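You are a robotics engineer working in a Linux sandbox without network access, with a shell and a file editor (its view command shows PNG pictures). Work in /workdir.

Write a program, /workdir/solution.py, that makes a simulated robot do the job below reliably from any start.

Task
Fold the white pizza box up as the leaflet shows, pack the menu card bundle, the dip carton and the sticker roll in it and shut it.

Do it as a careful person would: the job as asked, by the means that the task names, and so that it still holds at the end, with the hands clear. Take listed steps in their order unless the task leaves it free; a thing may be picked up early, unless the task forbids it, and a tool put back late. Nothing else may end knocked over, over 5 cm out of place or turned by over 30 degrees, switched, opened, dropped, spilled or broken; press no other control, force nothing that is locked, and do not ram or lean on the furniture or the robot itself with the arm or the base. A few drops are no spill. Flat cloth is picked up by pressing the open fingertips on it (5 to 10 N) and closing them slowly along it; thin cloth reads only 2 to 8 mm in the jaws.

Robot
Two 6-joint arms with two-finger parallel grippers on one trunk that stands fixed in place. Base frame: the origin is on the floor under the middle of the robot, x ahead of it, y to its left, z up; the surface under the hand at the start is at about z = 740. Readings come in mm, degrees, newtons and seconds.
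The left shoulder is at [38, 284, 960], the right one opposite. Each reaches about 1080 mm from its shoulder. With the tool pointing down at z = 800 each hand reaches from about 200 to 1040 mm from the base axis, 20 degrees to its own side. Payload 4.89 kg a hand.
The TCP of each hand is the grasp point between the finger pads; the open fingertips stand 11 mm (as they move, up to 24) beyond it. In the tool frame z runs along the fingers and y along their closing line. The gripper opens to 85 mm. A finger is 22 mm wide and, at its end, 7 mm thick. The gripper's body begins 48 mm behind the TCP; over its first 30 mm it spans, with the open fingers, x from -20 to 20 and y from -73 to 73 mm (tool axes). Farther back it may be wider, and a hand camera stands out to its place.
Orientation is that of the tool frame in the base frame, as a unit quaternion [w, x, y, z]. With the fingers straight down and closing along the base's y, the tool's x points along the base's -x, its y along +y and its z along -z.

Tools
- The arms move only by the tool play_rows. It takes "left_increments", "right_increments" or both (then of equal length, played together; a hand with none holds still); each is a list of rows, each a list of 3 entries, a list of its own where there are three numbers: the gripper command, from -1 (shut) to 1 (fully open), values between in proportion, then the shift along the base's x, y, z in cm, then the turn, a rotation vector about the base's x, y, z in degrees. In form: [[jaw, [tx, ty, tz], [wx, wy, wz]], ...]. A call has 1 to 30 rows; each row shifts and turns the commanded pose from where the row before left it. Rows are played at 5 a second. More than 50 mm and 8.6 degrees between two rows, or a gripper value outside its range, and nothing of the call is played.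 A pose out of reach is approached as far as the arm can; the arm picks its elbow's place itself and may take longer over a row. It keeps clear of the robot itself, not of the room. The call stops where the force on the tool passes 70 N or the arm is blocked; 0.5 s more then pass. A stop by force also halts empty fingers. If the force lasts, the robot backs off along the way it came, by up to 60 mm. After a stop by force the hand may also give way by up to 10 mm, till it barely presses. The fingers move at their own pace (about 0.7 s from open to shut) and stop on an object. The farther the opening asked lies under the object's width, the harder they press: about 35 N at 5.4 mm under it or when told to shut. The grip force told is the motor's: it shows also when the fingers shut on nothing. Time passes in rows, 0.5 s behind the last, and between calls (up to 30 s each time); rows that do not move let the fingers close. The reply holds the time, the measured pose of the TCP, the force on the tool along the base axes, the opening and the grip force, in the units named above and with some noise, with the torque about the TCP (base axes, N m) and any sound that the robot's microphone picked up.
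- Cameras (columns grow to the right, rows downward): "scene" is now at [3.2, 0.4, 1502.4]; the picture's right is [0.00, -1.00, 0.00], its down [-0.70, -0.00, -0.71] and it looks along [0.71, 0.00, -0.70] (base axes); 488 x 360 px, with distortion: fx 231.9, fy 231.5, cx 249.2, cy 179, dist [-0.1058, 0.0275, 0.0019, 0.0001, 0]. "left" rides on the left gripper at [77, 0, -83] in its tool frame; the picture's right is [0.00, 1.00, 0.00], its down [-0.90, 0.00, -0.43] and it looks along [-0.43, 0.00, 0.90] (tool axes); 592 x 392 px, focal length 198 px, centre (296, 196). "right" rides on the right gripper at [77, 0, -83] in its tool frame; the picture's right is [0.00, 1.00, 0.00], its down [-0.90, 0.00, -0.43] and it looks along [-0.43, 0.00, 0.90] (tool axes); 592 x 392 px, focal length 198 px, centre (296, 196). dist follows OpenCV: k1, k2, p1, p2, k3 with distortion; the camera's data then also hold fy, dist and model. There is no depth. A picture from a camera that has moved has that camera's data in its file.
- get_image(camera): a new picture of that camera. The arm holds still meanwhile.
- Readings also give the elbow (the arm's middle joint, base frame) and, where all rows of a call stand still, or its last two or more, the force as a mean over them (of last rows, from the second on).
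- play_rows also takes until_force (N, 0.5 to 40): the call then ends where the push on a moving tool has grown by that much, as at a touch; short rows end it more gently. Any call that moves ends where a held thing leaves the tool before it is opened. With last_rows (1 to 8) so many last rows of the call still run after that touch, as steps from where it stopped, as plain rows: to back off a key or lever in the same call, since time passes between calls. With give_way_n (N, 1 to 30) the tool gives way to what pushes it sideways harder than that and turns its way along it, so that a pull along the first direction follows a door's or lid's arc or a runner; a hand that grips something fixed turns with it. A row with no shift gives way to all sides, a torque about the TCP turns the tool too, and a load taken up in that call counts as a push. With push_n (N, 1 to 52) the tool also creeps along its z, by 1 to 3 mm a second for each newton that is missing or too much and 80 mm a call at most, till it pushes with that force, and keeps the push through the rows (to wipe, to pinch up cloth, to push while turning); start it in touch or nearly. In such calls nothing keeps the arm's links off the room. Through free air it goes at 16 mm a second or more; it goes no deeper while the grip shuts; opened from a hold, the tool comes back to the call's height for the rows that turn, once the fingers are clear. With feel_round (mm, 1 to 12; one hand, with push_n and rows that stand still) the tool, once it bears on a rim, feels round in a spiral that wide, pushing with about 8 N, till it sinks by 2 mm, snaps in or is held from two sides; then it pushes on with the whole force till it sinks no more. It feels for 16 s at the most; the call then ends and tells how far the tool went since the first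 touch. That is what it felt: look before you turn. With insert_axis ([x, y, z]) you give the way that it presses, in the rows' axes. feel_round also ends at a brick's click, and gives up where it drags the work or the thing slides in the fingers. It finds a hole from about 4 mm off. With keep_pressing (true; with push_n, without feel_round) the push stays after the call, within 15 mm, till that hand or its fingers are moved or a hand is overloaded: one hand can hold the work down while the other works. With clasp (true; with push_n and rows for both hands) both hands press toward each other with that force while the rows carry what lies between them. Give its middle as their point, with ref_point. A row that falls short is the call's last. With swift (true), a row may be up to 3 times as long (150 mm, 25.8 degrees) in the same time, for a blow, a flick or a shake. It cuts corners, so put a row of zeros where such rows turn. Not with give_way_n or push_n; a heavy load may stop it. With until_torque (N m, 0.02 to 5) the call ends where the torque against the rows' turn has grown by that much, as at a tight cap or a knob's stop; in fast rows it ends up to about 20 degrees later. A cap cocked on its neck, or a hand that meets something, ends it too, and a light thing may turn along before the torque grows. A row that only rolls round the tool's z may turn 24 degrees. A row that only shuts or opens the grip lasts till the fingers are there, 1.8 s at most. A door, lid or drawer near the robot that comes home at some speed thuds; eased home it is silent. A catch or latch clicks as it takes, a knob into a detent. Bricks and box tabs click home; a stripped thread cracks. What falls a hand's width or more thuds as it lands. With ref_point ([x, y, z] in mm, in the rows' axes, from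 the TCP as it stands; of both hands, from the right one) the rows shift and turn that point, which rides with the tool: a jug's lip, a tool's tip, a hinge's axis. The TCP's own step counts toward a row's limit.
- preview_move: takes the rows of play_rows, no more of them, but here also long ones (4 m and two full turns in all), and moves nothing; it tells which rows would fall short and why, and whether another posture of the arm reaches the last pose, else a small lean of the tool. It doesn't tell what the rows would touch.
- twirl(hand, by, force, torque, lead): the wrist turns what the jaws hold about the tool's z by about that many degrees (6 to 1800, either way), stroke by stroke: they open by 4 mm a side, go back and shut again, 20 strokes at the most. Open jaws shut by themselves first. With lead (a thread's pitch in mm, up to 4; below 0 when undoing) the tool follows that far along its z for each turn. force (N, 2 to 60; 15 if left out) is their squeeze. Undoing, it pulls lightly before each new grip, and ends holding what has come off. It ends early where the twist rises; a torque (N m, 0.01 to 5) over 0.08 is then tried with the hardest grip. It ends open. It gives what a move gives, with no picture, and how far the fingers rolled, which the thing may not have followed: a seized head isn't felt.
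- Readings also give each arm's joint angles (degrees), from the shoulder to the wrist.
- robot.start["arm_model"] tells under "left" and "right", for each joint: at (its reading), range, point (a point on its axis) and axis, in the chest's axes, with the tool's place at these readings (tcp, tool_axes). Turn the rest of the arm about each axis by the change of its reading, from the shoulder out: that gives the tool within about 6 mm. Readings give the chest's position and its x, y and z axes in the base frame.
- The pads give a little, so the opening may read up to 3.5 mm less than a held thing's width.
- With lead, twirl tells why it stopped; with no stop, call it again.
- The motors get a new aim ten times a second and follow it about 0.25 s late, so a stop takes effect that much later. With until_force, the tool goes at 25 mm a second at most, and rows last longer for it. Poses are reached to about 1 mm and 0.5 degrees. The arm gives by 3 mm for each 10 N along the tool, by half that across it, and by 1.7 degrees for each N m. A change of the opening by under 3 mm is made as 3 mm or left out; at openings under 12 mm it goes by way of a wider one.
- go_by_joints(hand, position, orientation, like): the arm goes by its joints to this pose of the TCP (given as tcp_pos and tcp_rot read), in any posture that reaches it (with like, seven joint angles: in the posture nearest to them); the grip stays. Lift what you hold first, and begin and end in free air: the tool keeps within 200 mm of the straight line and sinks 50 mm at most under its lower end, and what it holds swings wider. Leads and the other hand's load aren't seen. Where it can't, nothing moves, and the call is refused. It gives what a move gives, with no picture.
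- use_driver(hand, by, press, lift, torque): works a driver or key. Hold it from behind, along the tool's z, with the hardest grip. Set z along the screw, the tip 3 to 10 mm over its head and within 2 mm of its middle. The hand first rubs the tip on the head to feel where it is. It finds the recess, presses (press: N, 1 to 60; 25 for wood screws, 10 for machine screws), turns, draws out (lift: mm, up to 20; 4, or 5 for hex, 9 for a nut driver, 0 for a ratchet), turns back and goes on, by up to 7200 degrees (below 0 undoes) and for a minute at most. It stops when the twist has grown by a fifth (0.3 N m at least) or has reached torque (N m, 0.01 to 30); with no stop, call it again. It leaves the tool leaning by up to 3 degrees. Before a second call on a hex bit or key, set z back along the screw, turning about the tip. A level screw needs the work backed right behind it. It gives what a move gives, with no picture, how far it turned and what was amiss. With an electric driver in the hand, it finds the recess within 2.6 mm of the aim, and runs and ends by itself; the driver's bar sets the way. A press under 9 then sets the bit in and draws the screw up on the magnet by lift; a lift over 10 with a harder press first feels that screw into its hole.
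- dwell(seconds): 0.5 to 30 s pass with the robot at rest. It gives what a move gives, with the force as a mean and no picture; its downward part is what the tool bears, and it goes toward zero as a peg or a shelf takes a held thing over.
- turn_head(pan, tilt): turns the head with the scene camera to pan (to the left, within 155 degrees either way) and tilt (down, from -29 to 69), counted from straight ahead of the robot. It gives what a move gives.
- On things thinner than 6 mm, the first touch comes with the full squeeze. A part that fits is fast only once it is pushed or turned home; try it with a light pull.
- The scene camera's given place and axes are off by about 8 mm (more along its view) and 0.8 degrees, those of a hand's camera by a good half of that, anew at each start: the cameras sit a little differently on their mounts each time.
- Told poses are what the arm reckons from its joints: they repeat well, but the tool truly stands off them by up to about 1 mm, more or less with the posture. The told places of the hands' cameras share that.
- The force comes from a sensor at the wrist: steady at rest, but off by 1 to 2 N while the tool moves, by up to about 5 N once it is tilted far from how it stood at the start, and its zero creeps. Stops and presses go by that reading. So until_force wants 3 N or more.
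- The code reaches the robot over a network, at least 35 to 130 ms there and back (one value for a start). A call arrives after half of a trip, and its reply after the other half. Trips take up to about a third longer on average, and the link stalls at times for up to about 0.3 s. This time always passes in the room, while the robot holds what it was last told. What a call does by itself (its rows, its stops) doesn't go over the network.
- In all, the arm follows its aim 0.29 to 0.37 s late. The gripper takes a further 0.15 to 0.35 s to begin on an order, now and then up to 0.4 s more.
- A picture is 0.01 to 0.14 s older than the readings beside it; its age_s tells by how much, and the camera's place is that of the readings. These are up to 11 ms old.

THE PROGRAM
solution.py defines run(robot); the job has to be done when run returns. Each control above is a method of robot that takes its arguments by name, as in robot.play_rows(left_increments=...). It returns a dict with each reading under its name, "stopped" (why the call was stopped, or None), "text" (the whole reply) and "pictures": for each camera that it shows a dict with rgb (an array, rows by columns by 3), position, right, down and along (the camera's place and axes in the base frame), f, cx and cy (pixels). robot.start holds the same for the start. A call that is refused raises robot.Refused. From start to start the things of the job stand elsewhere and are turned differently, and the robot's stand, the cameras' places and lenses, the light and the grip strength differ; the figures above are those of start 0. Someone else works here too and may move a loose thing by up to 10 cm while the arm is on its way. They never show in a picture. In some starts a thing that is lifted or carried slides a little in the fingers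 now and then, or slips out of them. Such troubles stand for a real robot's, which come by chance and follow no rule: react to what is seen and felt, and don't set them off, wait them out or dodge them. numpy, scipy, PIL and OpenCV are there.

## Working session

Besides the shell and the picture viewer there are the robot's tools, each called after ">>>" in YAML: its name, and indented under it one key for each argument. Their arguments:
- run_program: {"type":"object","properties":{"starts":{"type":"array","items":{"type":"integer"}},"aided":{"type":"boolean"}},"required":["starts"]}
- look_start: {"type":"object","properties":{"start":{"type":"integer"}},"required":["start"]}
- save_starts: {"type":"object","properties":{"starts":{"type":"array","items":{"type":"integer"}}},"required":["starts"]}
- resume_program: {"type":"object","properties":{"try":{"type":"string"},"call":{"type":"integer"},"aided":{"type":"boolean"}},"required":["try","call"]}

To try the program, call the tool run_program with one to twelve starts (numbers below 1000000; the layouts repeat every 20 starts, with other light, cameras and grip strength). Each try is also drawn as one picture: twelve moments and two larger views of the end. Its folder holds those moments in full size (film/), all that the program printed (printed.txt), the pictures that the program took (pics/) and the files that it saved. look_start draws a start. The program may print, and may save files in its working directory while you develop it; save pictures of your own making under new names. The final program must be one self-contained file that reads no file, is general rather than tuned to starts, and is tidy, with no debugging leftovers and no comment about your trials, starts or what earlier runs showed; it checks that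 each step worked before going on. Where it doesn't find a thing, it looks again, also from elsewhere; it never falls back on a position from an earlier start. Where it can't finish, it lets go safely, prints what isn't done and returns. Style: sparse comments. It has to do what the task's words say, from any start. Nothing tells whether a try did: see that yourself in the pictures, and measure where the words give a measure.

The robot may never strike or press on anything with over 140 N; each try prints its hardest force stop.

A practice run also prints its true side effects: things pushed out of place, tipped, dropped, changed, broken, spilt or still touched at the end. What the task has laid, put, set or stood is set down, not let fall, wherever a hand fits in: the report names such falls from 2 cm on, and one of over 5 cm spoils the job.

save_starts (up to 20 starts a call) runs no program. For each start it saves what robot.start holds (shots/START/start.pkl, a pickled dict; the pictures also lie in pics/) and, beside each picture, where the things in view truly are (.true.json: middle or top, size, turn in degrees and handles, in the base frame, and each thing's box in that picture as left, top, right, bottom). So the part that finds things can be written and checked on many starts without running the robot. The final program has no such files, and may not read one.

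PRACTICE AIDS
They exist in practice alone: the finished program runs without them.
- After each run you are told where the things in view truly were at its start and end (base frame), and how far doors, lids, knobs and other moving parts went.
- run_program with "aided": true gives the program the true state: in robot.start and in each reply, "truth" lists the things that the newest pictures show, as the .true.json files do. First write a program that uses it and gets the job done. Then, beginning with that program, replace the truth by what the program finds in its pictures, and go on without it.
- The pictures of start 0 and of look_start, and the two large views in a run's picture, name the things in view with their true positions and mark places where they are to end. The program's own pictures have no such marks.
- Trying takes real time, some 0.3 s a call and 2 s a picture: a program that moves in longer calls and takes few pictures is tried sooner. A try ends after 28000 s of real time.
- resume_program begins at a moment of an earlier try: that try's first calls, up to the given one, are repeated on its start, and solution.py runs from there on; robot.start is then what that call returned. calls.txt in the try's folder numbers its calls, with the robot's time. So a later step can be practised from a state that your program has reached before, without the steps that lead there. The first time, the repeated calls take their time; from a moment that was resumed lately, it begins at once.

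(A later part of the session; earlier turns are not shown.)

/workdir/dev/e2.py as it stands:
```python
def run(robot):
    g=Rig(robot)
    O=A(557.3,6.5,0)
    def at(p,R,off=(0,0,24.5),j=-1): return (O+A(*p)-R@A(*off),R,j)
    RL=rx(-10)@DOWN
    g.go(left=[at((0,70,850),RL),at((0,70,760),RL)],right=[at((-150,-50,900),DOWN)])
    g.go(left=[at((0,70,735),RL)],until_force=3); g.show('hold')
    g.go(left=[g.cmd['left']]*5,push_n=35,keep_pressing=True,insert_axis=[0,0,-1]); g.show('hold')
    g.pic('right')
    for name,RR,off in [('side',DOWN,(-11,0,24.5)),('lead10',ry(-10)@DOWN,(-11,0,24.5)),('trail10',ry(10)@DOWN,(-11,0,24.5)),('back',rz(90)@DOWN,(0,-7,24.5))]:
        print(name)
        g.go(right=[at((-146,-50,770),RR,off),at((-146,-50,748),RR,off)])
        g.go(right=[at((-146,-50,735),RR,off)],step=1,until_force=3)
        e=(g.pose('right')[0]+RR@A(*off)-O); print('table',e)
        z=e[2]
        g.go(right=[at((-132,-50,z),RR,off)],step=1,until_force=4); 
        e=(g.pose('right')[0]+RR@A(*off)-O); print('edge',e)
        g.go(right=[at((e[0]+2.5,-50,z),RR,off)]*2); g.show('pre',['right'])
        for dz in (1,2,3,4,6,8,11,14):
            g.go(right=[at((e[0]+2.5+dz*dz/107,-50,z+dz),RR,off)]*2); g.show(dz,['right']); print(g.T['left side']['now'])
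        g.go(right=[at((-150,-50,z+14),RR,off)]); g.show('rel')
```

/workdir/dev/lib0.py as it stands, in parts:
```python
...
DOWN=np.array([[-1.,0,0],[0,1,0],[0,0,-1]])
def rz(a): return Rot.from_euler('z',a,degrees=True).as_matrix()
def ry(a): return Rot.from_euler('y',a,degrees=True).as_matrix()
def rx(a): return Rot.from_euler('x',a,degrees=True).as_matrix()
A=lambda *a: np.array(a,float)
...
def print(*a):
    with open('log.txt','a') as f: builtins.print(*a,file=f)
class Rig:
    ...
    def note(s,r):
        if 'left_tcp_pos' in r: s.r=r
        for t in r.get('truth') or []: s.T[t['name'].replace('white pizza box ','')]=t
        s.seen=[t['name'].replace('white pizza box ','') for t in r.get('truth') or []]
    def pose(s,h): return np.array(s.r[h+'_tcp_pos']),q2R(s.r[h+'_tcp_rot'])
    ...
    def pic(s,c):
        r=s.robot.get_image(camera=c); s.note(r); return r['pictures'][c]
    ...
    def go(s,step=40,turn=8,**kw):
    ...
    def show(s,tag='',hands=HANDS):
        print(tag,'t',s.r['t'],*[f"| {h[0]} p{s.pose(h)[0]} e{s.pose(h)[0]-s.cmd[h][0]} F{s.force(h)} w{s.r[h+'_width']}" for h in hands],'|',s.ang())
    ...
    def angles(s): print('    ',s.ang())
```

```bash
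cd /workdir; dev/last | grep -v STOP | tr '\n' '~' | sed 's/~\([0-9.-]*\)~/ A=\1~/g' | tr '~' '\n'
```

```text
/workdir/runs/006_start3
hold t 4.6 | l p[557.1  80.4 766.8] e[0. 0. 0.] F[ 0.  -0.9  1.5] w0.0 | r p[407.1 -43.2 924.3] e[-0.2  0.3 -0.2] F[-0.1 -0.4 -0.2] w0.0 | box 558 7 741 0.0 0
hold t 6.2 | l p[557.2  80.7 765.8] e[ 0.1  0.3 -1. ] F[-8.4  2.  33.6] w0.0 | r p[406.5 -43.2 924.6] e[-0.8  0.3  0.1] F[-0.2 -0.4  0.2] w0.0 | box 558 7 741 0.0 0
side
table [-147.   -49.3  740. ]
edge [-147.1  -49.2  740.1]
pre t 13.8 | r p[402.4 -44.  764.6] e[ 0.7 -0.5  0.1] F[-1.4 -0.6  2.2] w0.0 | box 558 6 741 0.0 0
1 t 14.9 | r p[402.8 -44.1 764.8] e[ 1.1 -0.6 -0.7] F[-0.2 -0.1  0.1] w0.0 | box 558 6 741 0.0 0 A=0.0
2 t 16.0 | r p[402.8 -44.1 765.6] e[ 1.1 -0.6 -0.9] F[-0.3  0.   0.1] w0.0 | box 558 6 741 0.0 0 A=0.0
3 t 17.1 | r p[402.3 -44.  767. ] e[ 0.5 -0.5 -0.5] F[-0.1  0.2 -0.4] w0.0 | box 558 6 741 0.0 0 A=0.0
4 t 18.1 | r p[402.8 -44.  767.4] e[ 1.  -0.5 -1.1] F[-0.3  0.  -0.1] w0.0 | box 558 6 741 0.0 0 A=0.0
6 t 19.2 | r p[403.  -43.9 769.7] e[ 1.  -0.4 -0.8] F[-0.4 -0.2 -0.5] w0.0 | box 558 6 741 0.0 0 A=0.0
8 t 20.3 | r p[402.7 -43.9 772.2] e[ 0.4 -0.4 -0.3] F[ 0.2 -0.1 -0.5] w0.0 | box 559 6 741 0.0 0 A=0.0
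11 t 21.4 | r p[403.9 -43.9 774.7] e[ 1.1 -0.4 -0.8] F[ 0.1  0.  -0.3] w0.0 | box 559 6 741 0.0 0 A=0.0
14 t 22.4 | r p[404.2 -43.9 778.1] e[ 0.7 -0.4 -0.4] F[-0.2  0.1 -0.4] w0.0 | box 559 6 741 0.0 0 A=0.0
rel t 23.3 | l p[558.5  80.1 765.9] e[ 1.4 -0.3 -0.9] F[-4.6  0.8 32.3] w0.0 | r p[397.4 -44.1 777.8] e[ 1.1 -0.6 -0.7] F[ 0.1  0.2 -0.5] w0.0 | box 559 6 741 0.0 0
lead10
table [-144.7  -50.1  742.1]
edge [-144.9  -50.1  742.3]
pre t 29.0 | r p[399.6 -43.9 764.7] e[-0.2 -0.4  0.4] F[-2.3 -0.1  2.3] w0.0 | box 559 6 741 0.0 0
1 t 30.1 | r p[400.1 -43.9 764.9] e[ 0.3 -0.4 -0.4] F[-0.5  0.2  0.2] w0.0 | box 559 6 741 0.0 0 A=0.0
2 t 31.2 | r p[399.3 -43.7 766.2] e[-0.5 -0.2 -0.1] F[-0.2  0.  -0.2] w0.0 | box 559 6 741 0.0 0 A=0.0
3 t 32.3 | r p[400.  -44.  766.6] e[ 0.1 -0.5 -0.7] F[-0.1  0.1 -0.3] w0.0 | box 559 6 741 0.0 0 A=0.0
4 t 33.3 | r p[400.4 -44.  768.3] e[ 0.5 -0.5  0. ] F[-0.1  0.1  0. ] w0.0 | box 559 6 741 0.0 0 A=0.0
6 t 34.4 | r p[400.2 -44.1 769.8] e[ 0.1 -0.6 -0.5] F[-0.1  0.3  0. ] w0.0 | box 559 6 741 0.0 0 A=0.0
8 t 35.5 | r p[400.9 -43.9 772.1] e[ 0.5 -0.4 -0.2] F[ 0.1  0.1 -0.5] w0.0 | box 559 6 741 0.0 0 A=0.0
11 t 36.6 | r p[401.2 -44.  774.7] e[ 0.3 -0.5 -0.6] F[ 0.   0.3 -0.5] w0.0 | box 559 6 741 0.0 0 A=0.0
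14 t 37.7 | r p[401.8 -43.8 778.1] e[ 0.2 -0.3 -0.2] F[ 0.1  0.  -0.6] w0.0 | box 559 6 741 0.0 0 A=0.0
rel t 38.5 | l p[558.7  80.2 765.8] e[ 1.6 -0.2 -1. ] F[-2.1 -0.6 34.3] w0.0 | r p[392.9 -43.7 778.3] e[ 0.7 -0.2  0. ] F[0.1 0.3 0.2] w0.0 | box 559 6 741 0.0 0
trail10
table [-146.3  -50.4  740.1]
edge [-146.3  -50.4  740.2]
pre t 44.7 | r p[406.9 -43.6 766.1] e[ 0.  -0.1 -0. ] F[-1.1 -0.1  1.6] w0.0 | box 559 6 741 0.0 0
1 t 45.9 | r p[407.4 -43.7 766.2] e[ 0.5 -0.2 -0.9] F[-0.2 -0.1  0.1] w0.0 | box 559 6 741 0.0 0 A=0.0
2 t 47.0 | r p[406.9 -43.8 767.6] e[-0.  -0.3 -0.5] F[-0.5  0.2  0. ] w0.0 | box 559 6 741 0.0 0 A=0.0
3 t 48.1 | r p[407.4 -43.7 768.9] e[ 0.4 -0.2 -0.2] F[-0.1  0.2 -0.1] w0.0 | box 559 6 741 0.0 0 A=0.0
4 t 49.2 | r p[407.  -43.8 770.2] e[-0.  -0.3  0.1] F[ 0.  -0.1  0.1] w0.0 | box 559 6 741 -1.0 0 A=0.0
6 t 50.3 | r p[407.5 -43.8 771.5] e[ 0.3 -0.3 -0.6] F[ 0.1  0.  -0.1] w0.0 | box 559 6 741 -1.0 0 A=0.0
8 t 51.3 | r p[408.3 -43.9 774. ] e[ 0.8 -0.4 -0.1] F[ 0.1  0.  -0.3] w0.0 | box 559 6 741 -1.0 0 A=0.0
11 t 52.4 | r p[408.9 -44.  777.2] e[ 0.9 -0.5  0.1] F[ 0.   0.  -0.5] w0.0 | box 559 6 741 -1.0 0 A=0.0
14 t 53.5 | r p[409.3 -43.9 779.7] e[ 0.6 -0.4 -0.4] F[-0.2 -0.3 -0.4] w0.0 | box 559 6 741 -1.0 0 A=0.0
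rel t 54.4 | l p[558.8  80.2 765.8] e[ 1.7 -0.2 -1. ] F[-2.4 -0.4 34.6] w0.0 | r p[401.2 -43.4 780. ] e[ 0.5  0.1 -0.1] F[ 0.7 -0.3 -0.2] w0.0 | box 559 6 741 -1.0 0
back
table [-145.9  -49.9  740.3]
edge [-145.7  -50.   740.2]
pre t 62.5 | r p[407.4 -43.6 764.8] e[ 0.3 -0.1  0. ] F[-0.4  0.1 -0.2] w0.0 | box 559 6 741 -1.0 0
1 t 63.5 | r p[407.4 -43.5 764.9] e[ 0.3  0.  -0.9] F[-0.2  0.1 -0.2] w0.0 | box 559 6 741 -1.0 0 A=0.0
2 t 64.6 | r p[407.5 -43.2 766.4] e[ 0.4  0.3 -0.4] F[ 0.1  0.1 -0.1] w0.0 | box 559 6 741 -1.0 0 A=0.0
3 t 65.7 | r p[406.9 -43.6 767.8] e[-0.3 -0.1  0. ] F[-0.2  0.  -0.2] w0.0 | box 559 6 741 -1.0 0 A=0.0
4 t 66.8 | r p[407.7 -43.6 768.2] e[ 0.5 -0.1 -0.6] F[-0.1 -0.1 -0.2] w0.0 | box 559 6 741 -1.0 0 A=0.0
6 t 67.9 | r p[407.7 -43.6 770.6] e[ 0.3 -0.1 -0.2] F[ 0.   0.  -0.3] w0.0 | box 559 6 741 -1.0 0 A=0.0
8 t 68.9 | r p[408.3 -43.7 773.1] e[ 0.6 -0.2  0.3] F[-0.1  0.1 -0.4] w0.0 | box 559 6 741 -1.0 0 A=0.0
11 t 70.0 | r p[408.8 -43.7 775.3] e[ 0.6 -0.2 -0.5] F[ 0.2  0.2 -0.5] w0.0 | box 559 6 741 -1.0 0 A=0.0
14 t 71.1 | r p[409.4 -43.8 778.8] e[ 0.5 -0.3  0. ] F[ 0.1  0.1 -0.1] w0.0 | box 559 6 741 -1.0 0 A=0.0
rel t 72.0 | l p[558.9  80.2 765.8] e[ 1.8 -0.2 -1. ] F[-1.8 -0.4 34.1] w0.0 | r p[400.7 -43.4 779. ] e[0.4 0.1 0.2] F[ 0.3 -0.1 -0.1] w0.0 | box 559 6 741 -1.0 0
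```

```bash
cd /workdir; python3 - <<'E'
s=open('dev/e2.py').read()
s=s.replace("""        g.go(right=[at((-132,-50,z),RR,off)],step=1,until_force=4); 
        e=(g.pose('right')[0]+RR@A(*off)-O); print('edge',e)
        g.go(right=[at((e[0]+2.5,-50,z),RR,off)]*2); g.show('pre',['right'])
""","""        z+=0.2
        e[0]=g.T['white pizza box']['centre'][0]-O[0]-140
        for dx in (-2,0,1.5,3):
            g.go(right=[at((e[0]+dx,-50,z),RR,off)]*2); g.show('pre',['right'])
""").replace("e[0]+2.5+dz","e[0]+3+dz").replace("(1,2,3,4,6,8,11,14)","(1.5,3,5,8,11,14)").replace("at((-146,-50","at((-148,-50")
open('dev/e2.py','w').write(s)
E
cat dev/lib0.py dev/e2.py > solution.py
```

```text
(no output)
```

>>> run_program:
  starts: [3]
  aided: true

```text
start 3: the program ran to its end; ended at 73 s after 56 calls; force stops 0; side effects: pizza is still touched; picture: runs/007_start3/film.png
truly, at the start (base frame, mm): white pizza box middle [557.0, 7.0, 741.0], turned 0.0 degrees; menu card bundle middle [640.0, 438.0, 749.0], turned -67.0 degrees; white pizza box inside top [557.0, 8.0, 743.0], turned 0.0 degrees; dip carton middle [514.0, -328.0, 752.0], turned -14.0 degrees; sticker roll middle [740.0, -170.0, 751.0], turned 114.0 degrees; white pizza box inner wall middle [557.0, -171.0, 741.0], turned to -0.0 degrees (shut 90.0, open 0.0); white pizza box wall top middle [557.0, -141.0, 741.0], turned to -0.0 degrees (shut 90.0, open 0.0); white pizza box front wall middle [557.0, -112.0, 741.0], turned to -0.0 degrees (shut 90.0, open 0.0); white pizza box left front ear middle [444.0, -110.0, 741.0], turned to -0.0 degrees (shut 90.0, open 0.0); white pizza box right front ear middle [670.0, -111.0, 741.0], turned to -0.0 degrees (shut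 90.0, open 0.0); white pizza box right lid wing middle [661.0, 241.0, 741.0], turned to 0.0 degrees (shut 90.0, open 0.0); white pizza box lid middle [558.0, 238.0, 741.0], turned to 0.0 degrees (shut 90.0, open 0.0); white pizza box lid flap middle [559.0, 346.0, 741.0], turned to 0.0 degrees (shut 90.0, open 0.0); white pizza box right back ear middle [671.0, 124.0, 741.0], turned to 0.0 degrees (shut 90.0, open 0.0); leaflet middle [879.0, 122.0, 873.0], turned -92.0 degrees; white pizza box back wall middle [558.0, 125.0, 741.0], turned to -0.0 degrees (shut 90.0, open 0.0)
truly, at the end (base frame, mm): white pizza box middle [561.0, 6.0, 741.0], turned 0.0 degrees; menu card bundle middle [640.0, 438.0, 749.0], turned -67.0 degrees; white pizza box inside top [561.0, 8.0, 743.0], turned 0.0 degrees; dip carton middle [514.0, -328.0, 752.0], turned -14.0 degrees; sticker roll middle [740.0, -170.0, 751.0], turned 114.0 degrees; white pizza box back wall middle [561.0, 125.0, 741.0], turned to 0.0 degrees (shut 90.0, open 0.0); white pizza box left side middle [448.0, 6.0, 742.0], turned to 0.8 degrees (shut 90.0, open 0.0); white pizza box left front ear middle [448.0, -111.0, 742.0], turned to 0.0 degrees (shut 90.0, open 0.0); white pizza box left back ear middle [448.0, 124.0, 742.0], turned to 0.0 degrees (shut 90.0, open 0.0); white pizza box right back ear middle [674.0, 124.0, 742.0], turned to 0.0 degrees (shut 90.0, open 0.0); white pizza box right side middle [674.0, 7.0, 742.0], turned to 0.0 degrees (shut 90.0, open 0.0); white pizza box lid middle [560.0, 238.0, 742.0], turned to -0.0 degrees (shut 90.0, open 0.0); white pizza box front wall middle [561.0, -112.0, 742.0], turned to -0.0 degrees (shut 90.0, open 0.0); white pizza box left lid wing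 middle [458.0, 241.0, 742.0], turned to 0.0 degrees (shut 90.0, open 0.0); white pizza box wall top middle [561.0, -142.0, 742.0], turned to -0.0 degrees (shut 90.0, open 0.0); white pizza box right lid wing middle [663.0, 241.0, 742.0], turned to -0.0 degrees (shut 90.0, open 0.0)
truly, parts that move: white pizza box inner wall turns from 90 (shut) to 0 (open) degrees: -0 at the start, -0 to -0 on the way, -0 at the end; white pizza box wall top turns from 90 (shut) to 0 (open) degrees: -0 at the start, -0 to -0 on the way, -0 at the end; white pizza box front wall turns from 90 (shut) to 0 (open) degrees: -0 at the start, -0 to -0 on the way, -0 at the end; white pizza box left front ear turns from 90 (shut) to 0 (open) degrees: -0 at the start, -0 to -0 on the way, 0 at the end; white pizza box right front ear turns from 90 (shut) to 0 (open) degrees: -0 at the start, -0 to -0 on the way, -0 at the end; white pizza box right lid wing turns from 90 (shut) to 0 (open) degrees: 0 at the start, 0 to 0 on the way, -0 at the end; white pizza box lid turns from 90 (shut) to 0 (open) degrees: 0 at the start, 0 to 0 on the way, -0 at the end; white pizza box lid flap turns from 90 (shut) to 0 (open) degrees: 0 at the start, 0 to 0 on the way, 0 at the end
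```

```bash
cd /workdir; dev/last | grep -v STOP | tr '\n' '~' | sed 's/~\([0-9.-]*\)~/ A=\1~/g' | tr '~' '\n'
```

```text
/workdir/runs/007_start3
hold t 4.6 | l p[557.1  80.4 766.8] e[0. 0. 0.] F[ 0.  -0.9  1.5] w0.0 | r p[407.1 -43.2 924.3] e[-0.2  0.3 -0.2] F[-0.1 -0.4 -0.2] w0.0 | box 558 7 741 0.0 0
hold t 6.2 | l p[557.2  80.7 765.8] e[ 0.1  0.3 -1. ] F[-8.4  2.  33.6] w0.0 | r p[406.5 -43.2 924.6] e[-0.8  0.3  0.1] F[-0.2 -0.4  0.2] w0.0 | box 558 7 741 0.0 0
side
table [-147.7  -49.3  740.1]
pre t 12.6 | r p[405.3 -44.1 765.1] e[ 0.3 -0.6  0.3] F[-0.2  0.  -0.3] w0.0 | box 558 6 741 0.0 0
pre t 13.7 | r p[407.  -43.8 764.8] e[ 0.  -0.3 -0. ] F[-0.1 -0.2 -0.2] w0.0 | box 558 6 741 0.0 0
pre t 14.8 | r p[408.5 -43.8 765.2] e[ 0.  -0.3  0.4] F[-1.2  0.3 -0.1] w0.0 | box 558 6 741 0.0 0
pre t 15.9 | r p[408.8 -43.8 764.8] e[-1.2 -0.3 -0. ] F[-4.3 -0.2  1.8] w0.0 | box 558 6 741 0.0 0
1.5 t 16.9 | r p[408.7 -43.9 765.4] e[-1.3 -0.4 -0.9] F[-3.6 -0.3 -1. ] w0.0 | box 559 6 741 0.0 0 ls=1 A=0.7
3 t 18.0 | r p[409.3 -44.  767.2] e[-0.8 -0.5 -0.6] F[-3.7 -0.4 -1.7] w0.0 | box 559 6 741 0.0 0 ls=3 A=2.6
5 t 19.1 | r p[409.6 -43.9 768.8] e[-0.6 -0.4 -1. ] F[-4.3 -0.2 -1.4] w0.0 | box 559 6 741 0.0 0 ls=4 A=3.7
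8 t 20.2 | r p[411.  -43.9 772.5] e[ 0.4 -0.4 -0.3] F[-0.3  0.2 -0.4] w0.0 | box 559 6 741 0.0 0 ls=1 A=1.1
11 t 21.3 | r p[411.5 -44.1 775.9] e[ 0.4 -0.6  0.1] F[ 0.3  0.2 -0.3] w0.0 | box 559 6 741 0.0 0 ls=1 A=1.1
14 t 22.4 | r p[411.8 -44.  778.5] e[-0.  -0.5 -0.3] F[-0.3  0.1 -0.5] w0.0 | box 559 6 741 0.0 0 ls=1 A=1.1
rel t 23.2 | l p[558.5  80.3 766. ] e[ 1.4 -0.1 -0.8] F[-1.8 -0.5 34.2] w0.0 | r p[396.8 -44.1 778.8] e[ 0.5 -0.6 -0. ] F[ 0.2 -0.3 -0.3] w0.0 | box 559 6 741 0.0 0 ls=1
lead10
table [-148.1  -50.6  741.9]
pre t 27.9 | r p[401.9 -43.3 765.2] e[-0.   0.2  0.9] F[-1.3 -0.1  1.9] w0.0 | box 559 6 741 0.0 0 ls=1
pre t 29.0 | r p[404.2 -43.5 765.6] e[0.3 0.  1.3] F[-2.7 -0.3  3.5] w0.0 | box 559 6 741 0.0 0 ls=1
pre t 30.1 | r p[404.7 -43.4 765.6] e[-0.7  0.1  1.3] F[-5.3 -0.9  5.8] w0.0 | box 559 6 741 0.0 0 ls=1
pre t 31.2 | r p[405.5 -43.1 765.6] e[-1.4  0.4  1.3] F[-6.2 -1.6  6.2] w0.0 | box 559 6 741 0.0 0 ls=1
1.5 t 32.3 | r p[405.5 -43.1 765.6] e[-1.4  0.4 -0.2] F[-5.7 -1.3  3.1] w0.0 | box 559 6 741 0.0 0 ls=1 A=1.0
3 t 33.3 | r p[405.8 -43.2 766.1] e[-1.2  0.3 -1.2] F[-4.6 -0.8 -0.6] w0.0 | box 559 6 741 0.0 0 ls=2 A=1.6
5 t 34.4 | r p[406.2 -43.2 768.1] e[-0.9  0.3 -1.2] F[-4.5 -0.5 -1. ] w0.0 | box 560 6 741 0.0 0 ls=4 A=3.6
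8 t 35.7 | r p[408.2 -43.2 772.6] e[0.7 0.3 0.3] F[-0.2  0.1 -0.3] w0.0 | box 560 6 741 0.0 0 A=0.4
11 t 36.7 | r p[408.9 -43.  774.8] e[ 0.9  0.5 -0.5] F[-0.1  0.  -0.1] w0.0 | box 560 6 741 0.0 0 A=0.4
14 t 37.8 | r p[409.2 -43.  778.3] e[ 0.5  0.5 -0. ] F[ 0.   0.2 -0.4] w0.0 | box 560 6 741 0.0 0 A=0.4
rel t 38.7 | l p[559.   80.3 765.8] e[ 1.9 -0.1 -1. ] F[-1.8 -0.4 34.2] w0.0 | r p[392.7 -43.5 777.8] e[ 0.5  0.  -0.5] F[0.1 0.2 0. ] w0.0 | box 560 6 741 0.0 0
trail10
table [-147.9  -49.5  740.1]
pre t 44.0 | r p[411.7 -42.9 766.8] e[0.3 0.6 0.5] F[-0.1  0.  -0.3] w0.0 | box 560 6 741 0.0 0
pre t 45.1 | r p[414.  -43.9 766.5] e[ 0.6 -0.4  0.2] F[-0.3 -0.2 -0.2] w0.0 | box 560 6 741 0.0 0
pre t 46.2 | r p[414.3 -43.8 766.6] e[-0.6 -0.3  0.3] F[-3.6 -0.9  0.3] w0.0 | box 560 6 741 0.0 0
pre t 47.3 | r p[414.5 -44.1 766. ] e[-1.9 -0.6 -0.3] F[-6.5 -1.1  1.5] w0.0 | box 560 6 741 0.0 0
1.5 t 48.3 | r p[414.8 -44.2 766.5] e[-1.6 -0.7 -1.3] F[-6.1 -0.8 -0.5] w0.0 | box 560 6 741 0.0 0 A=0.5
3 t 49.4 | r p[415.1 -44.4 768. ] e[-1.4 -0.9 -1.3] F[-5.5 -0.7 -0.8] w0.0 | box 560 6 741 0.0 0 ls=2 A=2.0
5 t 50.5 | r p[416.7 -44.4 771.2] e[ 0.  -0.9 -0.1] F[0.  0.1 0. ] w0.0 | box 561 6 741 0.0 0 ls=1 A=0.9
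8 t 51.6 | r p[417.6 -43.5 773.9] e[ 0.6  0.  -0.4] F[ 0.1 -0.2 -0.5] w0.0 | box 561 6 741 0.0 0 ls=1 A=0.9
11 t 52.6 | r p[418.1 -43.6 777.2] e[ 0.5 -0.1 -0.1] F[-0.2  0.1 -0.5] w0.0 | box 561 6 741 0.0 0 ls=1 A=0.9
14 t 53.7 | r p[418.7 -43.6 779.6] e[ 0.4 -0.1 -0.7] F[-0.1 -0.1 -0.2] w0.0 | box 561 6 741 0.0 0 ls=1 A=0.9
rel t 54.6 | l p[559.6  80.2 766.1] e[ 2.5 -0.2 -0.7] F[-0.9 -0.6 33.9] w0.0 | r p[401.2 -44.1 780. ] e[ 0.5 -0.6 -0.3] F[ 0.3  0.1 -0.5] w0.0 | box 561 6 741 0.0 0 ls=1
back
table [-149.1  -50.5  740.2]
pre t 62.5 | r p[412.4 -43.5 764.6] e[ 0.4  0.  -0.3] F[-0.3  0.  -0.2] w0.0 | box 561 6 741 0.0 0 ls=1
pre t 63.6 | r p[414.1 -43.3 764.8] e[ 0.1  0.2 -0.1] F[-0.1  0.1  0.3] w0.0 | box 561 6 741 0.0 0 ls=1
pre t 64.6 | r p[415.9 -43.1 765.1] e[0.4 0.4 0.2] F[-0.6  0.3  0.1] w0.0 | box 561 6 741 0.0 0 ls=1
pre t 65.7 | r p[416.3 -43.1 764.6] e[-0.7  0.4 -0.3] F[-4.  -0.5  1.4] w0.0 | box 561 6 741 0.0 0
1.5 t 66.8 | r p[416.3 -43.1 765.5] e[-0.7  0.4 -0.9] F[-2.6  0.3 -1. ] w0.0 | box 561 6 741 0.0 0 ls=1 A=1.3
3 t 67.9 | r p[416.6 -43.5 767.4] e[-0.5  0.  -0.5] F[-2.6  0.  -1.2] w0.0 | box 561 6 741 0.0 0 ls=3 A=3.4
5 t 69.0 | r p[416.6 -43.4 769.5] e[-0.6  0.1 -0.4] F[-2.5 -0.1 -1.4] w0.0 | box 561 6 741 0.0 0 ls=5 A=4.7
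8 t 70.0 | r p[418.3 -43.2 772.9] e[ 0.7  0.3 -0. ] F[ 0.1  0.  -0.2] w0.0 | box 561 6 741 0.0 0 ls=1 A=0.8
11 t 71.1 | r p[418.6 -43.3 776. ] e[0.5 0.2 0.1] F[ 0.   0.  -0.2] w0.0 | box 561 6 741 0.0 0 ls=1 A=0.8
14 t 72.2 | r p[419.1 -43.2 778.5] e[ 0.3  0.3 -0.4] F[-0.1 -0.2 -0.1] w0.0 | box 561 6 741 0.0 0 ls=1 A=0.8
rel t 73.0 | l p[559.8  80.2 766.1] e[ 2.7 -0.2 -0.7] F[-0.3 -0.6 33.7] w0.0 | r p[400.9 -43.6 778.8] e[ 0.6 -0.1 -0.1] F[ 0.4  0.  -0.4] w0.0 | box 561 6 741 0.0 0 ls=1
```

```bash
cd /workdir; cat > dev/e2.py <<'E'
def run(robot):
    g=Rig(robot)
    O=A(557.3,6.5,0)
    def at(p,R,off=(0,0,24.5),j=-1): return (O+A(*p)-R@A(*off),R,j)
    RL=rx(-10)@DOWN
    g.go(left=[at((20,70,850),RL),at((20,70,760),RL)],right=[at((-150,-50,900),DOWN)])
    g.go(left=[at((20,70,735),RL)],until_force=3)
    g.go(left=[g.cmd['left']]*5,push_n=35,keep_pressing=True,insert_axis=[0,0,-1]); g.show('hold')
    g.pic('right')
    RR,off=DOWN,(-11,0,24.5)
    g.go(right=[at((-148,-50,770),RR,off),at((-148,-50,748),RR,off)])
    g.go(right=[at((-148,-50,735),RR,off)],step=1,until_force=3)
    e=(g.pose('right')[0]+RR@A(*off)-O); print('table',e)
    z=e[2]
    x0=g.T['white pizza box']['centre'][0]-O[0]-86.5
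    L=53.5
    def P(a,r=L,t=1.5): 
        a=np.radians(a); return (x0-(r*np.cos(a)+t*np.sin(a)),-50,741.5+r*np.sin(a)-t*np.cos(a))
    d=4
    g.go(right=[at(P(0,L+2),RR,off),at(P(0,L-d),RR,off),at(P(0,L-d),RR,off)]+[at(P(a,L-d),RR,off) for a in range(5,51,5)]); g.show('50',['right'])
    g.pic('right')
    g.go(right=[at(P(50,L+8),RR,off)]); g.show('rel',['right'])
    robot.dwell(seconds=3); g.pic('right'); g.angles()
    a0=g.T['left side']['now']
    if a0<15: return
    R2=ry(-25)@DOWN
    g.go(right=[at(P(a0,L+12),R2,off),at(P(a0-12,L+6),R2,off),at(P(a0-12,L-10),R2,off)]); g.show('under',['right'])
    a=a0-12
    for top in (70,90,105,120,135):
        g.go(right=[at(P(b,L-10),R2 if b<70 else ry(min(0,-25+(b-70)))@DOWN,off) for b in np.linspace(a,top,7)[1:]]+[at(P(top,L-10),ry(min(0,-25+(top-70)))@DOWN,off)]*2); g.show(top,['right'])
        a=top-50
        g.go(right=[at(P(b,L-10),R2 if b<70 else ry(min(0,-25+(b-70)))@DOWN,off) for b in np.linspace(top,a,5)[1:]]); g.show('rel',['right'])
        g.note(robot.dwell(seconds=3)); g.angles()
    g.note(robot.dwell(seconds=20)); g.angles(); g.pic('right')
E
cat dev/lib0.py dev/e2.py > solution.py
```

```text
(no output)
```

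>>> run_program:
  starts: [3]
  aided: true

```text
start 3: the program ran to its end; ended at 19 s after 11 calls; force stops 0; side effects: pizza is still touched; picture: runs/008_start3/film.png
truly, at the start (base frame, mm): white pizza box middle [557.0, 7.0, 741.0], turned 0.0 degrees; menu card bundle middle [640.0, 438.0, 749.0], turned -67.0 degrees; white pizza box inside top [557.0, 8.0, 743.0], turned 0.0 degrees; dip carton middle [514.0, -328.0, 752.0], turned -14.0 degrees; sticker roll middle [740.0, -170.0, 751.0], turned 114.0 degrees; white pizza box inner wall middle [557.0, -171.0, 741.0], turned to -0.0 degrees (shut 90.0, open 0.0); white pizza box wall top middle [557.0, -141.0, 741.0], turned to -0.0 degrees (shut 90.0, open 0.0); white pizza box front wall middle [557.0, -112.0, 741.0], turned to -0.0 degrees (shut 90.0, open 0.0); white pizza box left front ear middle [444.0, -110.0, 741.0], turned to -0.0 degrees (shut 90.0, open 0.0); white pizza box right front ear middle [670.0, -111.0, 741.0], turned to -0.0 degrees (shut 90.0, open 0.0); white pizza box right lid wing middle [661.0, 241.0, 741.0], turned to 0.0 degrees (shut 90.0, open 0.0); white pizza box lid middle [558.0, 238.0, 741.0], turned to 0.0 degrees (shut 90.0, open 0.0); white pizza box lid flap middle [559.0, 346.0, 741.0], turned to 0.0 degrees (shut 90.0, open 0.0); white pizza box right back ear middle [671.0, 124.0, 741.0], turned to 0.0 degrees (shut 90.0, open 0.0); leaflet middle [879.0, 122.0, 873.0], turned -92.0 degrees; white pizza box back wall middle [558.0, 125.0, 741.0], turned to -0.0 degrees (shut 90.0, open 0.0)
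truly, at the end (base frame, mm): white pizza box middle [559.0, 6.0, 741.0], turned 0.0 degrees; menu card bundle middle [640.0, 438.0, 749.0], turned -67.0 degrees; white pizza box inside top [559.0, 8.0, 743.0], turned 0.0 degrees; dip carton middle [514.0, -328.0, 752.0], turned -14.0 degrees; sticker roll middle [740.0, -170.0, 751.0], turned 114.0 degrees; white pizza box back wall middle [559.0, 124.0, 741.0], turned to 0.0 degrees (shut 90.0, open 0.0); white pizza box left side middle [446.0, 6.0, 742.0], turned to 0.6 degrees (shut 90.0, open 0.0); white pizza box left front ear middle [446.0, -111.0, 742.0], turned to 0.0 degrees (shut 90.0, open 0.0); white pizza box right back ear middle [672.0, 123.0, 742.0], turned to 0.0 degrees (shut 90.0, open 0.0); white pizza box right side middle [672.0, 6.0, 742.0], turned to 0.0 degrees (shut 90.0, open 0.0); white pizza box left back ear middle [446.0, 124.0, 742.0], turned to 0.0 degrees (shut 90.0, open 0.0); white pizza box lid middle [560.0, 237.0, 742.0], turned to -0.0 degrees (shut 90.0, open 0.0); white pizza box front wall middle [559.0, -112.0, 742.0], turned to -0.0 degrees (shut 90.0, open 0.0); white pizza box right lid wing middle [663.0, 241.0, 742.0], turned to 0.0 degrees (shut 90.0, open 0.0); white pizza box wall top middle [559.0, -142.0, 742.0], turned to -0.0 degrees (shut 90.0, open 0.0); white pizza box inner wall middle [559.0, -171.0, 742.0], turned to -0.0 degrees (shut 90.0, open 0.0)
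truly, parts that move: white pizza box inner wall turns from 90 (shut) to 0 (open) degrees: -0 at the start, -0 to -0 on the way, -0 at the end; white pizza box wall top turns from 90 (shut) to 0 (open) degrees: -0 at the start, -0 to -0 on the way, -0 at the end; white pizza box front wall turns from 90 (shut) to 0 (open) degrees: -0 at the start, -0 to -0 on the way, -0 at the end; white pizza box left front ear turns from 90 (shut) to 0 (open) degrees: -0 at the start, -0 to -0 on the way, 0 at the end; white pizza box right front ear turns from 90 (shut) to 0 (open) degrees: -0 at the start, -0 to -0 on the way, -0 at the end; white pizza box right lid wing turns from 90 (shut) to 0 (open) degrees: 0 at the start, 0 to 0 on the way, 0 at the end; white pizza box lid turns from 90 (shut) to 0 (open) degrees: 0 at the start, 0 to 0 on the way, -0 at the end; white pizza box lid flap turns from 90 (shut) to 0 (open) degrees: 0 at the start, 0 to 0 on the way, 0 at the end
```

```bash
cd /workdir; dev/last | grep -v STOP
```

```text
/workdir/runs/008_start3
hold t 6.4 | l p[577.1  80.6 765.8] e[ 0.   0.3 -1. ] F[-7.6  2.2 33.5] w0.0 | r p[406.7 -43.2 924.4] e[-0.6  0.3 -0.1] F[-0.2 -0.3 -0.1] w0.0 | box 558 7 741 0.0 0
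table [-148.5  -49.6  740.1]
50 t 14.1 | r p[427.6 -44.2 803.4] e[ 0.1 -0.7  0.4] F[-0.1 -0.2 -0.2] w0.0 | box 559 6 741 0.0 0
rel t 15.0 | r p[419.7 -43.9 811.9] e[-0.1 -0.4 -0.2] F[ 0.   0.3 -0.1] w0.0 | box 559 6 741 0.0 0
     box 559 6 741 0.0 0
```

```bash
cd /workdir; cat > dev/e2.py <<'E'
def run(robot):
    g=Rig(robot)
    O=A(557.3,6.5,0)
    def at(p,R,off=(0,0,24.5),j=-1): return (O+A(*p)-R@A(*off),R,j)
    RL=rx(-10)@DOWN
    g.go(left=[at((20,70,850),RL),at((20,70,760),RL)],right=[at((-150,-30,900),DOWN)])
    g.go(left=[at((20,70,735),RL)],until_force=3)
    g.go(left=[g.cmd['left']]*5,push_n=45,keep_pressing=True,insert_axis=[0,0,-1]); g.show('hold')
    g.pic('right')
    L=53.5
    for name,RR,off in [('side',DOWN,(-11,0,24.5)),('back',rz(90)@DOWN,(0,-7,24.5))]:
      for d,top in ((5,4),(5,8),(5,12),(5,20),(8,8),(8,20)):
        x0=g.T['white pizza box']['centre'][0]-O[0]-86.5
        def P(a,r=L,t=1.5): 
            a=np.radians(a); return (x0-(r*np.cos(a)+t*np.sin(a)),-30,741.5+r*np.sin(a)-t*np.cos(a))
        g.go(right=[at(P(15,L+8),RR,off),at(P(0,L+6),RR,off)])
        g.go(right=[at(P(0,L-d),RR,off)]*2); g.show(f'{name} {d} pre',['right'])
        g.go(right=[at(P(a,L-d),RR,off) for a in np.arange(4,top+1,4)]); g.show(top,['right'])
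        g.go(right=[at(P(top,L+8),RR,off)]); g.angles()
        if g.T['left side']['now']>8: return
E
cat dev/lib0.py dev/e2.py > solution.py
```

```text
(no output)
```

>>> run_program:
  starts: [3]
  aided: true

```text
start 3: the program ran to its end; ended at 62 s after 52 calls; force stops 0; side effects: pizza is still touched; picture: runs/009_start3/film.png
truly, at the start (base frame, mm): white pizza box middle [557.0, 7.0, 741.0], turned 0.0 degrees; menu card bundle middle [640.0, 438.0, 749.0], turned -67.0 degrees; white pizza box inside top [557.0, 8.0, 743.0], turned 0.0 degrees; dip carton middle [514.0, -328.0, 752.0], turned -14.0 degrees; sticker roll middle [740.0, -170.0, 751.0], turned 114.0 degrees; white pizza box inner wall middle [557.0, -171.0, 741.0], turned to -0.0 degrees (shut 90.0, open 0.0); white pizza box wall top middle [557.0, -141.0, 741.0], turned to -0.0 degrees (shut 90.0, open 0.0); white pizza box front wall middle [557.0, -112.0, 741.0], turned to -0.0 degrees (shut 90.0, open 0.0); white pizza box left front ear middle [444.0, -110.0, 741.0], turned to -0.0 degrees (shut 90.0, open 0.0); white pizza box right front ear middle [670.0, -111.0, 741.0], turned to -0.0 degrees (shut 90.0, open 0.0); white pizza box right lid wing middle [661.0, 241.0, 741.0], turned to 0.0 degrees (shut 90.0, open 0.0); white pizza box lid middle [558.0, 238.0, 741.0], turned to 0.0 degrees (shut 90.0, open 0.0); white pizza box lid flap middle [559.0, 346.0, 741.0], turned to 0.0 degrees (shut 90.0, open 0.0); white pizza box right back ear middle [671.0, 124.0, 741.0], turned to 0.0 degrees (shut 90.0, open 0.0); leaflet middle [879.0, 122.0, 873.0], turned -92.0 degrees; white pizza box back wall middle [558.0, 125.0, 741.0], turned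 to -0.0 degrees (shut 90.0, open 0.0)
truly, at the end (base frame, mm): white pizza box middle [566.0, 5.0, 741.0], turned 2.0 degrees; menu card bundle middle [640.0, 438.0, 749.0], turned -67.0 degrees; white pizza box inside top [566.0, 7.0, 743.0], turned 2.0 degrees; dip carton middle [514.0, -328.0, 752.0], turned -14.0 degrees; sticker roll middle [740.0, -170.0, 751.0], turned 114.0 degrees; white pizza box back wall middle [562.0, 123.0, 741.0], turned to 0.0 degrees (shut 90.0, open 0.0); white pizza box left side middle [453.0, 2.0, 742.0], turned to 0.2 degrees (shut 90.0, open 0.0); white pizza box right back ear middle [675.0, 126.0, 742.0], turned to 0.0 degrees (shut 90.0, open 0.0); white pizza box left front ear middle [456.0, -116.0, 742.0], turned to 0.0 degrees (shut 90.0, open 0.0); white pizza box right side middle [679.0, 9.0, 742.0], turned to 0.0 degrees (shut 90.0, open 0.0); white pizza box left back ear middle [449.0, 119.0, 742.0], turned to 0.1 degrees (shut 90.0, open 0.0); white pizza box lid middle [559.0, 236.0, 742.0], turned to -0.0 degrees (shut 90.0, open 0.0); white pizza box right lid wing middle [661.0, 243.0, 742.0], turned to 0.0 degrees (shut 90.0, open 0.0); white pizza box front wall middle [569.0, -113.0, 742.0], turned to 0.0 degrees (shut 90.0, open 0.0); white pizza box wall top middle [570.0, -143.0, 742.0], turned to -0.0 degrees (shut 90.0, open 0.0); white pizza box left lid wing middle [456.0, 237.0, 742.0], turned to -0.0 degrees (shut 90.0, open 0.0)
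truly, parts that move: white pizza box inner wall turns from 90 (shut) to 0 (open) degrees: -0 at the start, -0 to -0 on the way, -0 at the end; white pizza box wall top turns from 90 (shut) to 0 (open) degrees: -0 at the start, -0 to -0 on the way, -0 at the end; white pizza box front wall turns from 90 (shut) to 0 (open) degrees: -0 at the start, -0 to -0 on the way, 0 at the end; white pizza box left front ear turns from 90 (shut) to 0 (open) degrees: -0 at the start, -0 to -0 on the way, 0 at the end; white pizza box right front ear turns from 90 (shut) to 0 (open) degrees: -0 at the start, -0 to -0 on the way, -0 at the end; white pizza box right lid wing turns from 90 (shut) to 0 (open) degrees: 0 at the start, 0 to 0 on the way, 0 at the end; white pizza box lid turns from 90 (shut) to 0 (open) degrees: 0 at the start, 0 to 0 on the way, -0 at the end; white pizza box lid flap turns from 90 (shut) to 0 (open) degrees: 0 at the start, 0 to 0 on the way, 0 at the end
```

```bash
cd /workdir; dev/last | grep -v STOP
```

```text
/workdir/runs/009_start3
hold t 6.2 | l p[577.1  81.1 765.9] e[ 0.2  0.2 -0.9] F[-11.1   3.5  45.3] w0.0 | r p[406.2 -23.4 925. ] e[-1.1  0.1  0.5] F[-0.1 -0.4  0.1] w0.0 | box 558 7 741 0.0 0
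side 5 pre t 9.9 | r p[409.2 -23.7 764.6] e[-2.8 -0.2  0.1] F[-10.3  -1.6   3.8] w0.0 | box 559 6 741 0.0 0
4 t 10.8 | r p[410.  -24.3 766.4] e[-2.  -0.8 -1.5] F[-7.  -0.4 -1.2] w0.0 | box 559 6 741 0.0 0 ls=2
     box 560 6 741 0.0 0 ls=1
side 5 pre t 13.8 | r p[410.6 -23.8 764.5] e[-3.4 -0.3  0. ] F[-11.1  -1.3   4.4] w0.0 | box 560 6 741 0.0 0 ls=1
8 t 14.9 | r p[411.5 -24.1 769.8] e[-2.8 -0.6 -1.5] F[-8.1 -0.3 -1.9] w0.0 | box 561 6 741 0.0 0 ls=6
     box 561 6 741 0.0 0
side 5 pre t 17.9 | r p[411.6 -23.7 764.7] e[-3.4 -0.2  0.2] F[-11.3  -0.2   4. ] w0.0 | box 561 6 741 0.0 0
12 t 19.2 | r p[412.9 -24.3 772.8] e[-2.8 -0.8 -1.8] F[-7.4 -0.2 -2.5] w0.0 | box 561 6 741 0.0 0 ls=9
     box 561 6 741 0.0 0
side 5 pre t 22.2 | r p[412.1 -23.9 764.5] e[-2.9 -0.4  0. ] F[-9.4  0.1  3.5] w0.0 | box 562 6 741 0.0 0
20 t 23.9 | r p[417.6 -24.1 780.6] e[ 0.2 -0.6 -0.6] F[-0.2  0.2 -0.2] w0.0 | box 562 6 741 0.0 0
     box 562 6 741 0.0 0
side 8 pre t 26.9 | r p[413.4 -23.5 764.6] e[-5.6  0.   0.1] F[-15.8   0.    5.8] w0.0 | box 562 6 741 1.0 0
8 t 28.0 | r p[414.4 -24.2 768.7] e[-4.8 -0.7 -2.1] F[-12.7  -1.2  -1.2] w0.0 | box 563 6 741 1.0 0 ls=4
     box 563 5 741 1.0 0
side 8 pre t 31.1 | r p[415.1 -23.9 764.8] e[-4.9 -0.4  0.3] F[-14.9  -0.1   5.7] w0.0 | box 564 5 741 1.0 0
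20 t 32.7 | r p[417.7 -24.6 777.4] e[-4.5 -1.1 -2.8] F[-13.4  -2.   -1.7] w0.0 | box 565 5 741 1.0 0 ls=14
     box 565 5 741 1.0 0
back 5 pre t 38.0 | r p[421.  -23.6 764.5] e[-2.  -0.1  0. ] F[-5.7 -1.   3.2] w0.0 | box 565 5 741 1.0 0
4 t 38.8 | r p[421.2 -23.9 766.8] e[-1.8 -0.4 -1.1] F[-5.4  0.2 -0.9] w0.0 | box 565 5 741 1.0 0 ls=2
     box 565 5 741 1.0 0 ls=1
back 5 pre t 41.9 | r p[421.4 -23.8 764.5] e[-1.6 -0.3  0. ] F[-6.7 -0.2  1.3] w0.0 | box 565 5 741 1.0 0 ls=1
8 t 43.0 | r p[421.9 -24.  769.5] e[-1.4 -0.5 -1.8] F[-5.4 -0.2 -2.2] w0.0 | box 565 5 741 1.0 0 ls=6
     box 565 5 741 1.0 0
back 5 pre t 46.0 | r p[421.4 -23.7 764.5] e[-1.6 -0.2  0. ] F[-6.4 -1.1  2.8] w0.0 | box 565 5 741 1.0 0
12 t 47.3 | r p[422.2 -23.8 773.4] e[-1.5 -0.3 -1.2] F[-5.3 -0.6 -2.4] w0.0 | box 565 5 741 1.0 0 ls=9
     box 565 5 741 1.0 0
back 5 pre t 50.3 | r p[421.2 -24.  764.9] e[-1.8 -0.5  0.4] F[-4.6 -0.7  1.1] w0.0 | box 565 5 741 1.0 0
20 t 52.0 | r p[425.5 -23.8 780.9] e[ 0.1 -0.3 -0.3] F[0.  0.2 0.1] w0.0 | box 565 5 741 1.0 0
     box 565 5 741 1.0 0
back 8 pre t 55.0 | r p[422.2 -23.7 764.6] e[-3.8 -0.2  0.1] F[-10.5  -0.9   2. ] w0.0 | box 565 5 741 1.0 0
8 t 56.1 | r p[423.  -23.8 769.5] e[-3.2 -0.3 -1.3] F[-10.7  -1.4  -1.1] w0.0 | box 565 5 741 2.0 0 ls=6
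     box 565 5 741 2.0 0
back 8 pre t 59.1 | r p[422.4 -23.7 764.6] e[-3.6 -0.2  0.1] F[-10.1  -1.    2.5] w0.0 | box 565 5 741 2.0 0
20 t 60.8 | r p[424.6 -23.9 778. ] e[-3.6 -0.4 -2.2] F[-8.9 -0.8 -2.3] w0.0 | box 566 5 741 2.0 0 ls=15
     box 566 5 741 2.0 0
```

```bash
cd /workdir; cat > dev/e2.py <<'E'
def run(robot):
    g=Rig(robot)
    O=A(557.3,6.5,0)
    def at(p,R,off=(0,0,24.5),j=-1): return (O+A(*p)-R@A(*off),R,j)
    RL=rx(-10)@DOWN
    g.go(left=[at((20,50,850),RL),at((20,50,760),RL)],right=[at((-150,-10,900),DOWN)])
    g.go(left=[at((20,50,735),RL)],until_force=3)
    g.go(left=[(g.cmd['left'][0]+[-5,1,-15],RL)]*2); g.show('hold')
    g.pic('right')
    RR,off=DOWN,(-11,0,24.5)
    x0=g.T['white pizza box']['centre'][0]-O[0]-86.5
    L=53.5
    def P(a,r=L,t=1.5): 
        a=np.radians(a); return (x0-(r*np.cos(a)+t*np.sin(a)),-10,741.5+r*np.sin(a)-t*np.cos(a))
    g.go(right=[at(P(15,L+8),RR,off),at(P(0,L+6),RR,off)])
    d=8
    g.go(right=[at(P(0,L-d),RR,off)]*2); g.show('pre')
    for a in (20,30,40,50,60):
        g.go(right=[at(P(b,L-d),RR,off) for b in ((5,10,15,20) if a==20 else (a-5,a))]); g.show(a,['right'])
    g.pic('right')
    g.go(right=[at(P(60,L+8),RR,off)]); g.show('rel')
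    robot.dwell(seconds=3); g.pic('right'); g.angles()
    a0=g.T['left side']['now']
    if a0<15: return
    R2=ry(-25)@DOWN
    g.go(right=[at(P(a0,L+14),R2,off),at(P(a0-8,L+6),R2,off),at(P(a0-8,L-10),R2,off)]); g.show('under',['right'])
    a=a0-8
    for top in (70,90,105,120,135):
        g.go(right=[at(P(b,L-10),R2 if b<70 else ry(min(0,-25+(b-70)))@DOWN,off) for b in np.linspace(a,top,7)[1:]]+[at(P(top,L-10),ry(min(0,-25+(top-70)))@DOWN,off)]*2); g.show(top,['right'])
        a=top-50
        g.go(right=[at(P(b,L-10),R2 if b<70 else ry(min(0,-25+(b-70)))@DOWN,off) for b in np.linspace(top,a,5)[1:]]); g.show('rel',['right'])
        g.note(robot.dwell(seconds=3)); g.angles()
    g.note(robot.dwell(seconds=20)); g.angles(); g.pic('right')
E
cat dev/lib0.py dev/e2.py > solution.py
```

```text
(no output)
```

>>> run_program:
  starts: [3]
  aided: true

```text
start 3: the program ran to its end; ended at 19 s after 15 calls; force stops 0; side effects: pizza is still touched; picture: runs/010_start3/film.png
truly, at the start (base frame, mm): white pizza box middle [557.0, 7.0, 741.0], turned 0.0 degrees; menu card bundle middle [640.0, 438.0, 749.0], turned -67.0 degrees; white pizza box inside top [557.0, 8.0, 743.0], turned 0.0 degrees; dip carton middle [514.0, -328.0, 752.0], turned -14.0 degrees; sticker roll middle [740.0, -170.0, 751.0], turned 114.0 degrees; white pizza box inner wall middle [557.0, -171.0, 741.0], turned to -0.0 degrees (shut 90.0, open 0.0); white pizza box wall top middle [557.0, -141.0, 741.0], turned to -0.0 degrees (shut 90.0, open 0.0); white pizza box front wall middle [557.0, -112.0, 741.0], turned to -0.0 degrees (shut 90.0, open 0.0); white pizza box left front ear middle [444.0, -110.0, 741.0], turned to -0.0 degrees (shut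 90.0, open 0.0); white pizza box right front ear middle [670.0, -111.0, 741.0], turned to -0.0 degrees (shut 90.0, open 0.0); white pizza box right lid wing middle [661.0, 241.0, 741.0], turned to 0.0 degrees (shut 90.0, open 0.0); white pizza box lid middle [558.0, 238.0, 741.0], turned to 0.0 degrees (shut 90.0, open 0.0); white pizza box lid flap middle [559.0, 346.0, 741.0], turned to 0.0 degrees (shut 90.0, open 0.0); white pizza box right back ear middle [671.0, 124.0, 741.0], turned to 0.0 degrees (shut 90.0, open 0.0); leaflet middle [879.0, 122.0, 873.0], turned -92.0 degrees; white pizza box back wall middle [558.0, 125.0, 741.0], turned to -0.0 degrees (shut 90.0, open 0.0)
truly, at the end (base frame, mm): white pizza box middle [558.0, 6.0, 741.0], turned 0.0 degrees; menu card bundle middle [640.0, 438.0, 749.0], turned -67.0 degrees; white pizza box inside top [558.0, 8.0, 743.0], turned 0.0 degrees; dip carton middle [514.0, -328.0, 752.0], turned -14.0 degrees; sticker roll middle [740.0, -170.0, 751.0], turned 114.0 degrees; white pizza box back wall middle [558.0, 125.0, 742.0], turned to 0.0 degrees (shut 90.0, open 0.0); white pizza box left side middle [445.0, 6.0, 742.0], turned to 0.0 degrees (shut 90.0, open 0.0); white pizza box right side middle [672.0, 7.0, 742.0], turned to 0.0 degrees (shut 90.0, open 0.0); white pizza box right back ear middle [671.0, 124.0, 742.0], turned to 0.0 degrees (shut 90.0, open 0.0); white pizza box left front ear middle [446.0, -112.0, 742.0], turned to 0.0 degrees (shut 90.0, open 0.0); white pizza box left back ear middle [445.0, 123.0, 742.0], turned to 0.0 degrees (shut 90.0, open 0.0); white pizza box front wall middle [559.0, -112.0, 742.0], turned to 0.0 degrees (shut 90.0, open 0.0); white pizza box lid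 middle [557.0, 238.0, 742.0], turned to -0.0 degrees (shut 90.0, open 0.0); white pizza box right front ear middle [672.0, -111.0, 742.0], turned to 0.0 degrees (shut 90.0, open 0.0); white pizza box right lid wing middle [660.0, 242.0, 742.0], turned to 0.0 degrees (shut 90.0, open 0.0); white pizza box wall top middle [559.0, -142.0, 742.0], turned to -0.0 degrees (shut 90.0, open 0.0)
truly, parts that move: white pizza box inner wall turns from 90 (shut) to 0 (open) degrees: -0 at the start, -0 to -0 on the way, -0 at the end; white pizza box wall top turns from 90 (shut) to 0 (open) degrees: -0 at the start, -0 to -0 on the way, -0 at the end; white pizza box front wall turns from 90 (shut) to 0 (open) degrees: -0 at the start, -0 to -0 on the way, 0 at the end; white pizza box left front ear turns from 90 (shut) to 0 (open) degrees: -0 at the start, -0 to -0 on the way, 0 at the end; white pizza box right front ear turns from 90 (shut) to 0 (open) degrees: -0 at the start, -0 to -0 on the way, 0 at the end; white pizza box right lid wing turns from 90 (shut) to 0 (open) degrees: 0 at the start, 0 to 0 on the way, 0 at the end; white pizza box lid turns from 90 (shut) to 0 (open) degrees: 0 at the start, 0 to 0 on the way, -0 at the end; white pizza box lid flap turns from 90 (shut) to 0 (open) degrees: 0 at the start, 0 to 0 on the way, 0 at the end
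```

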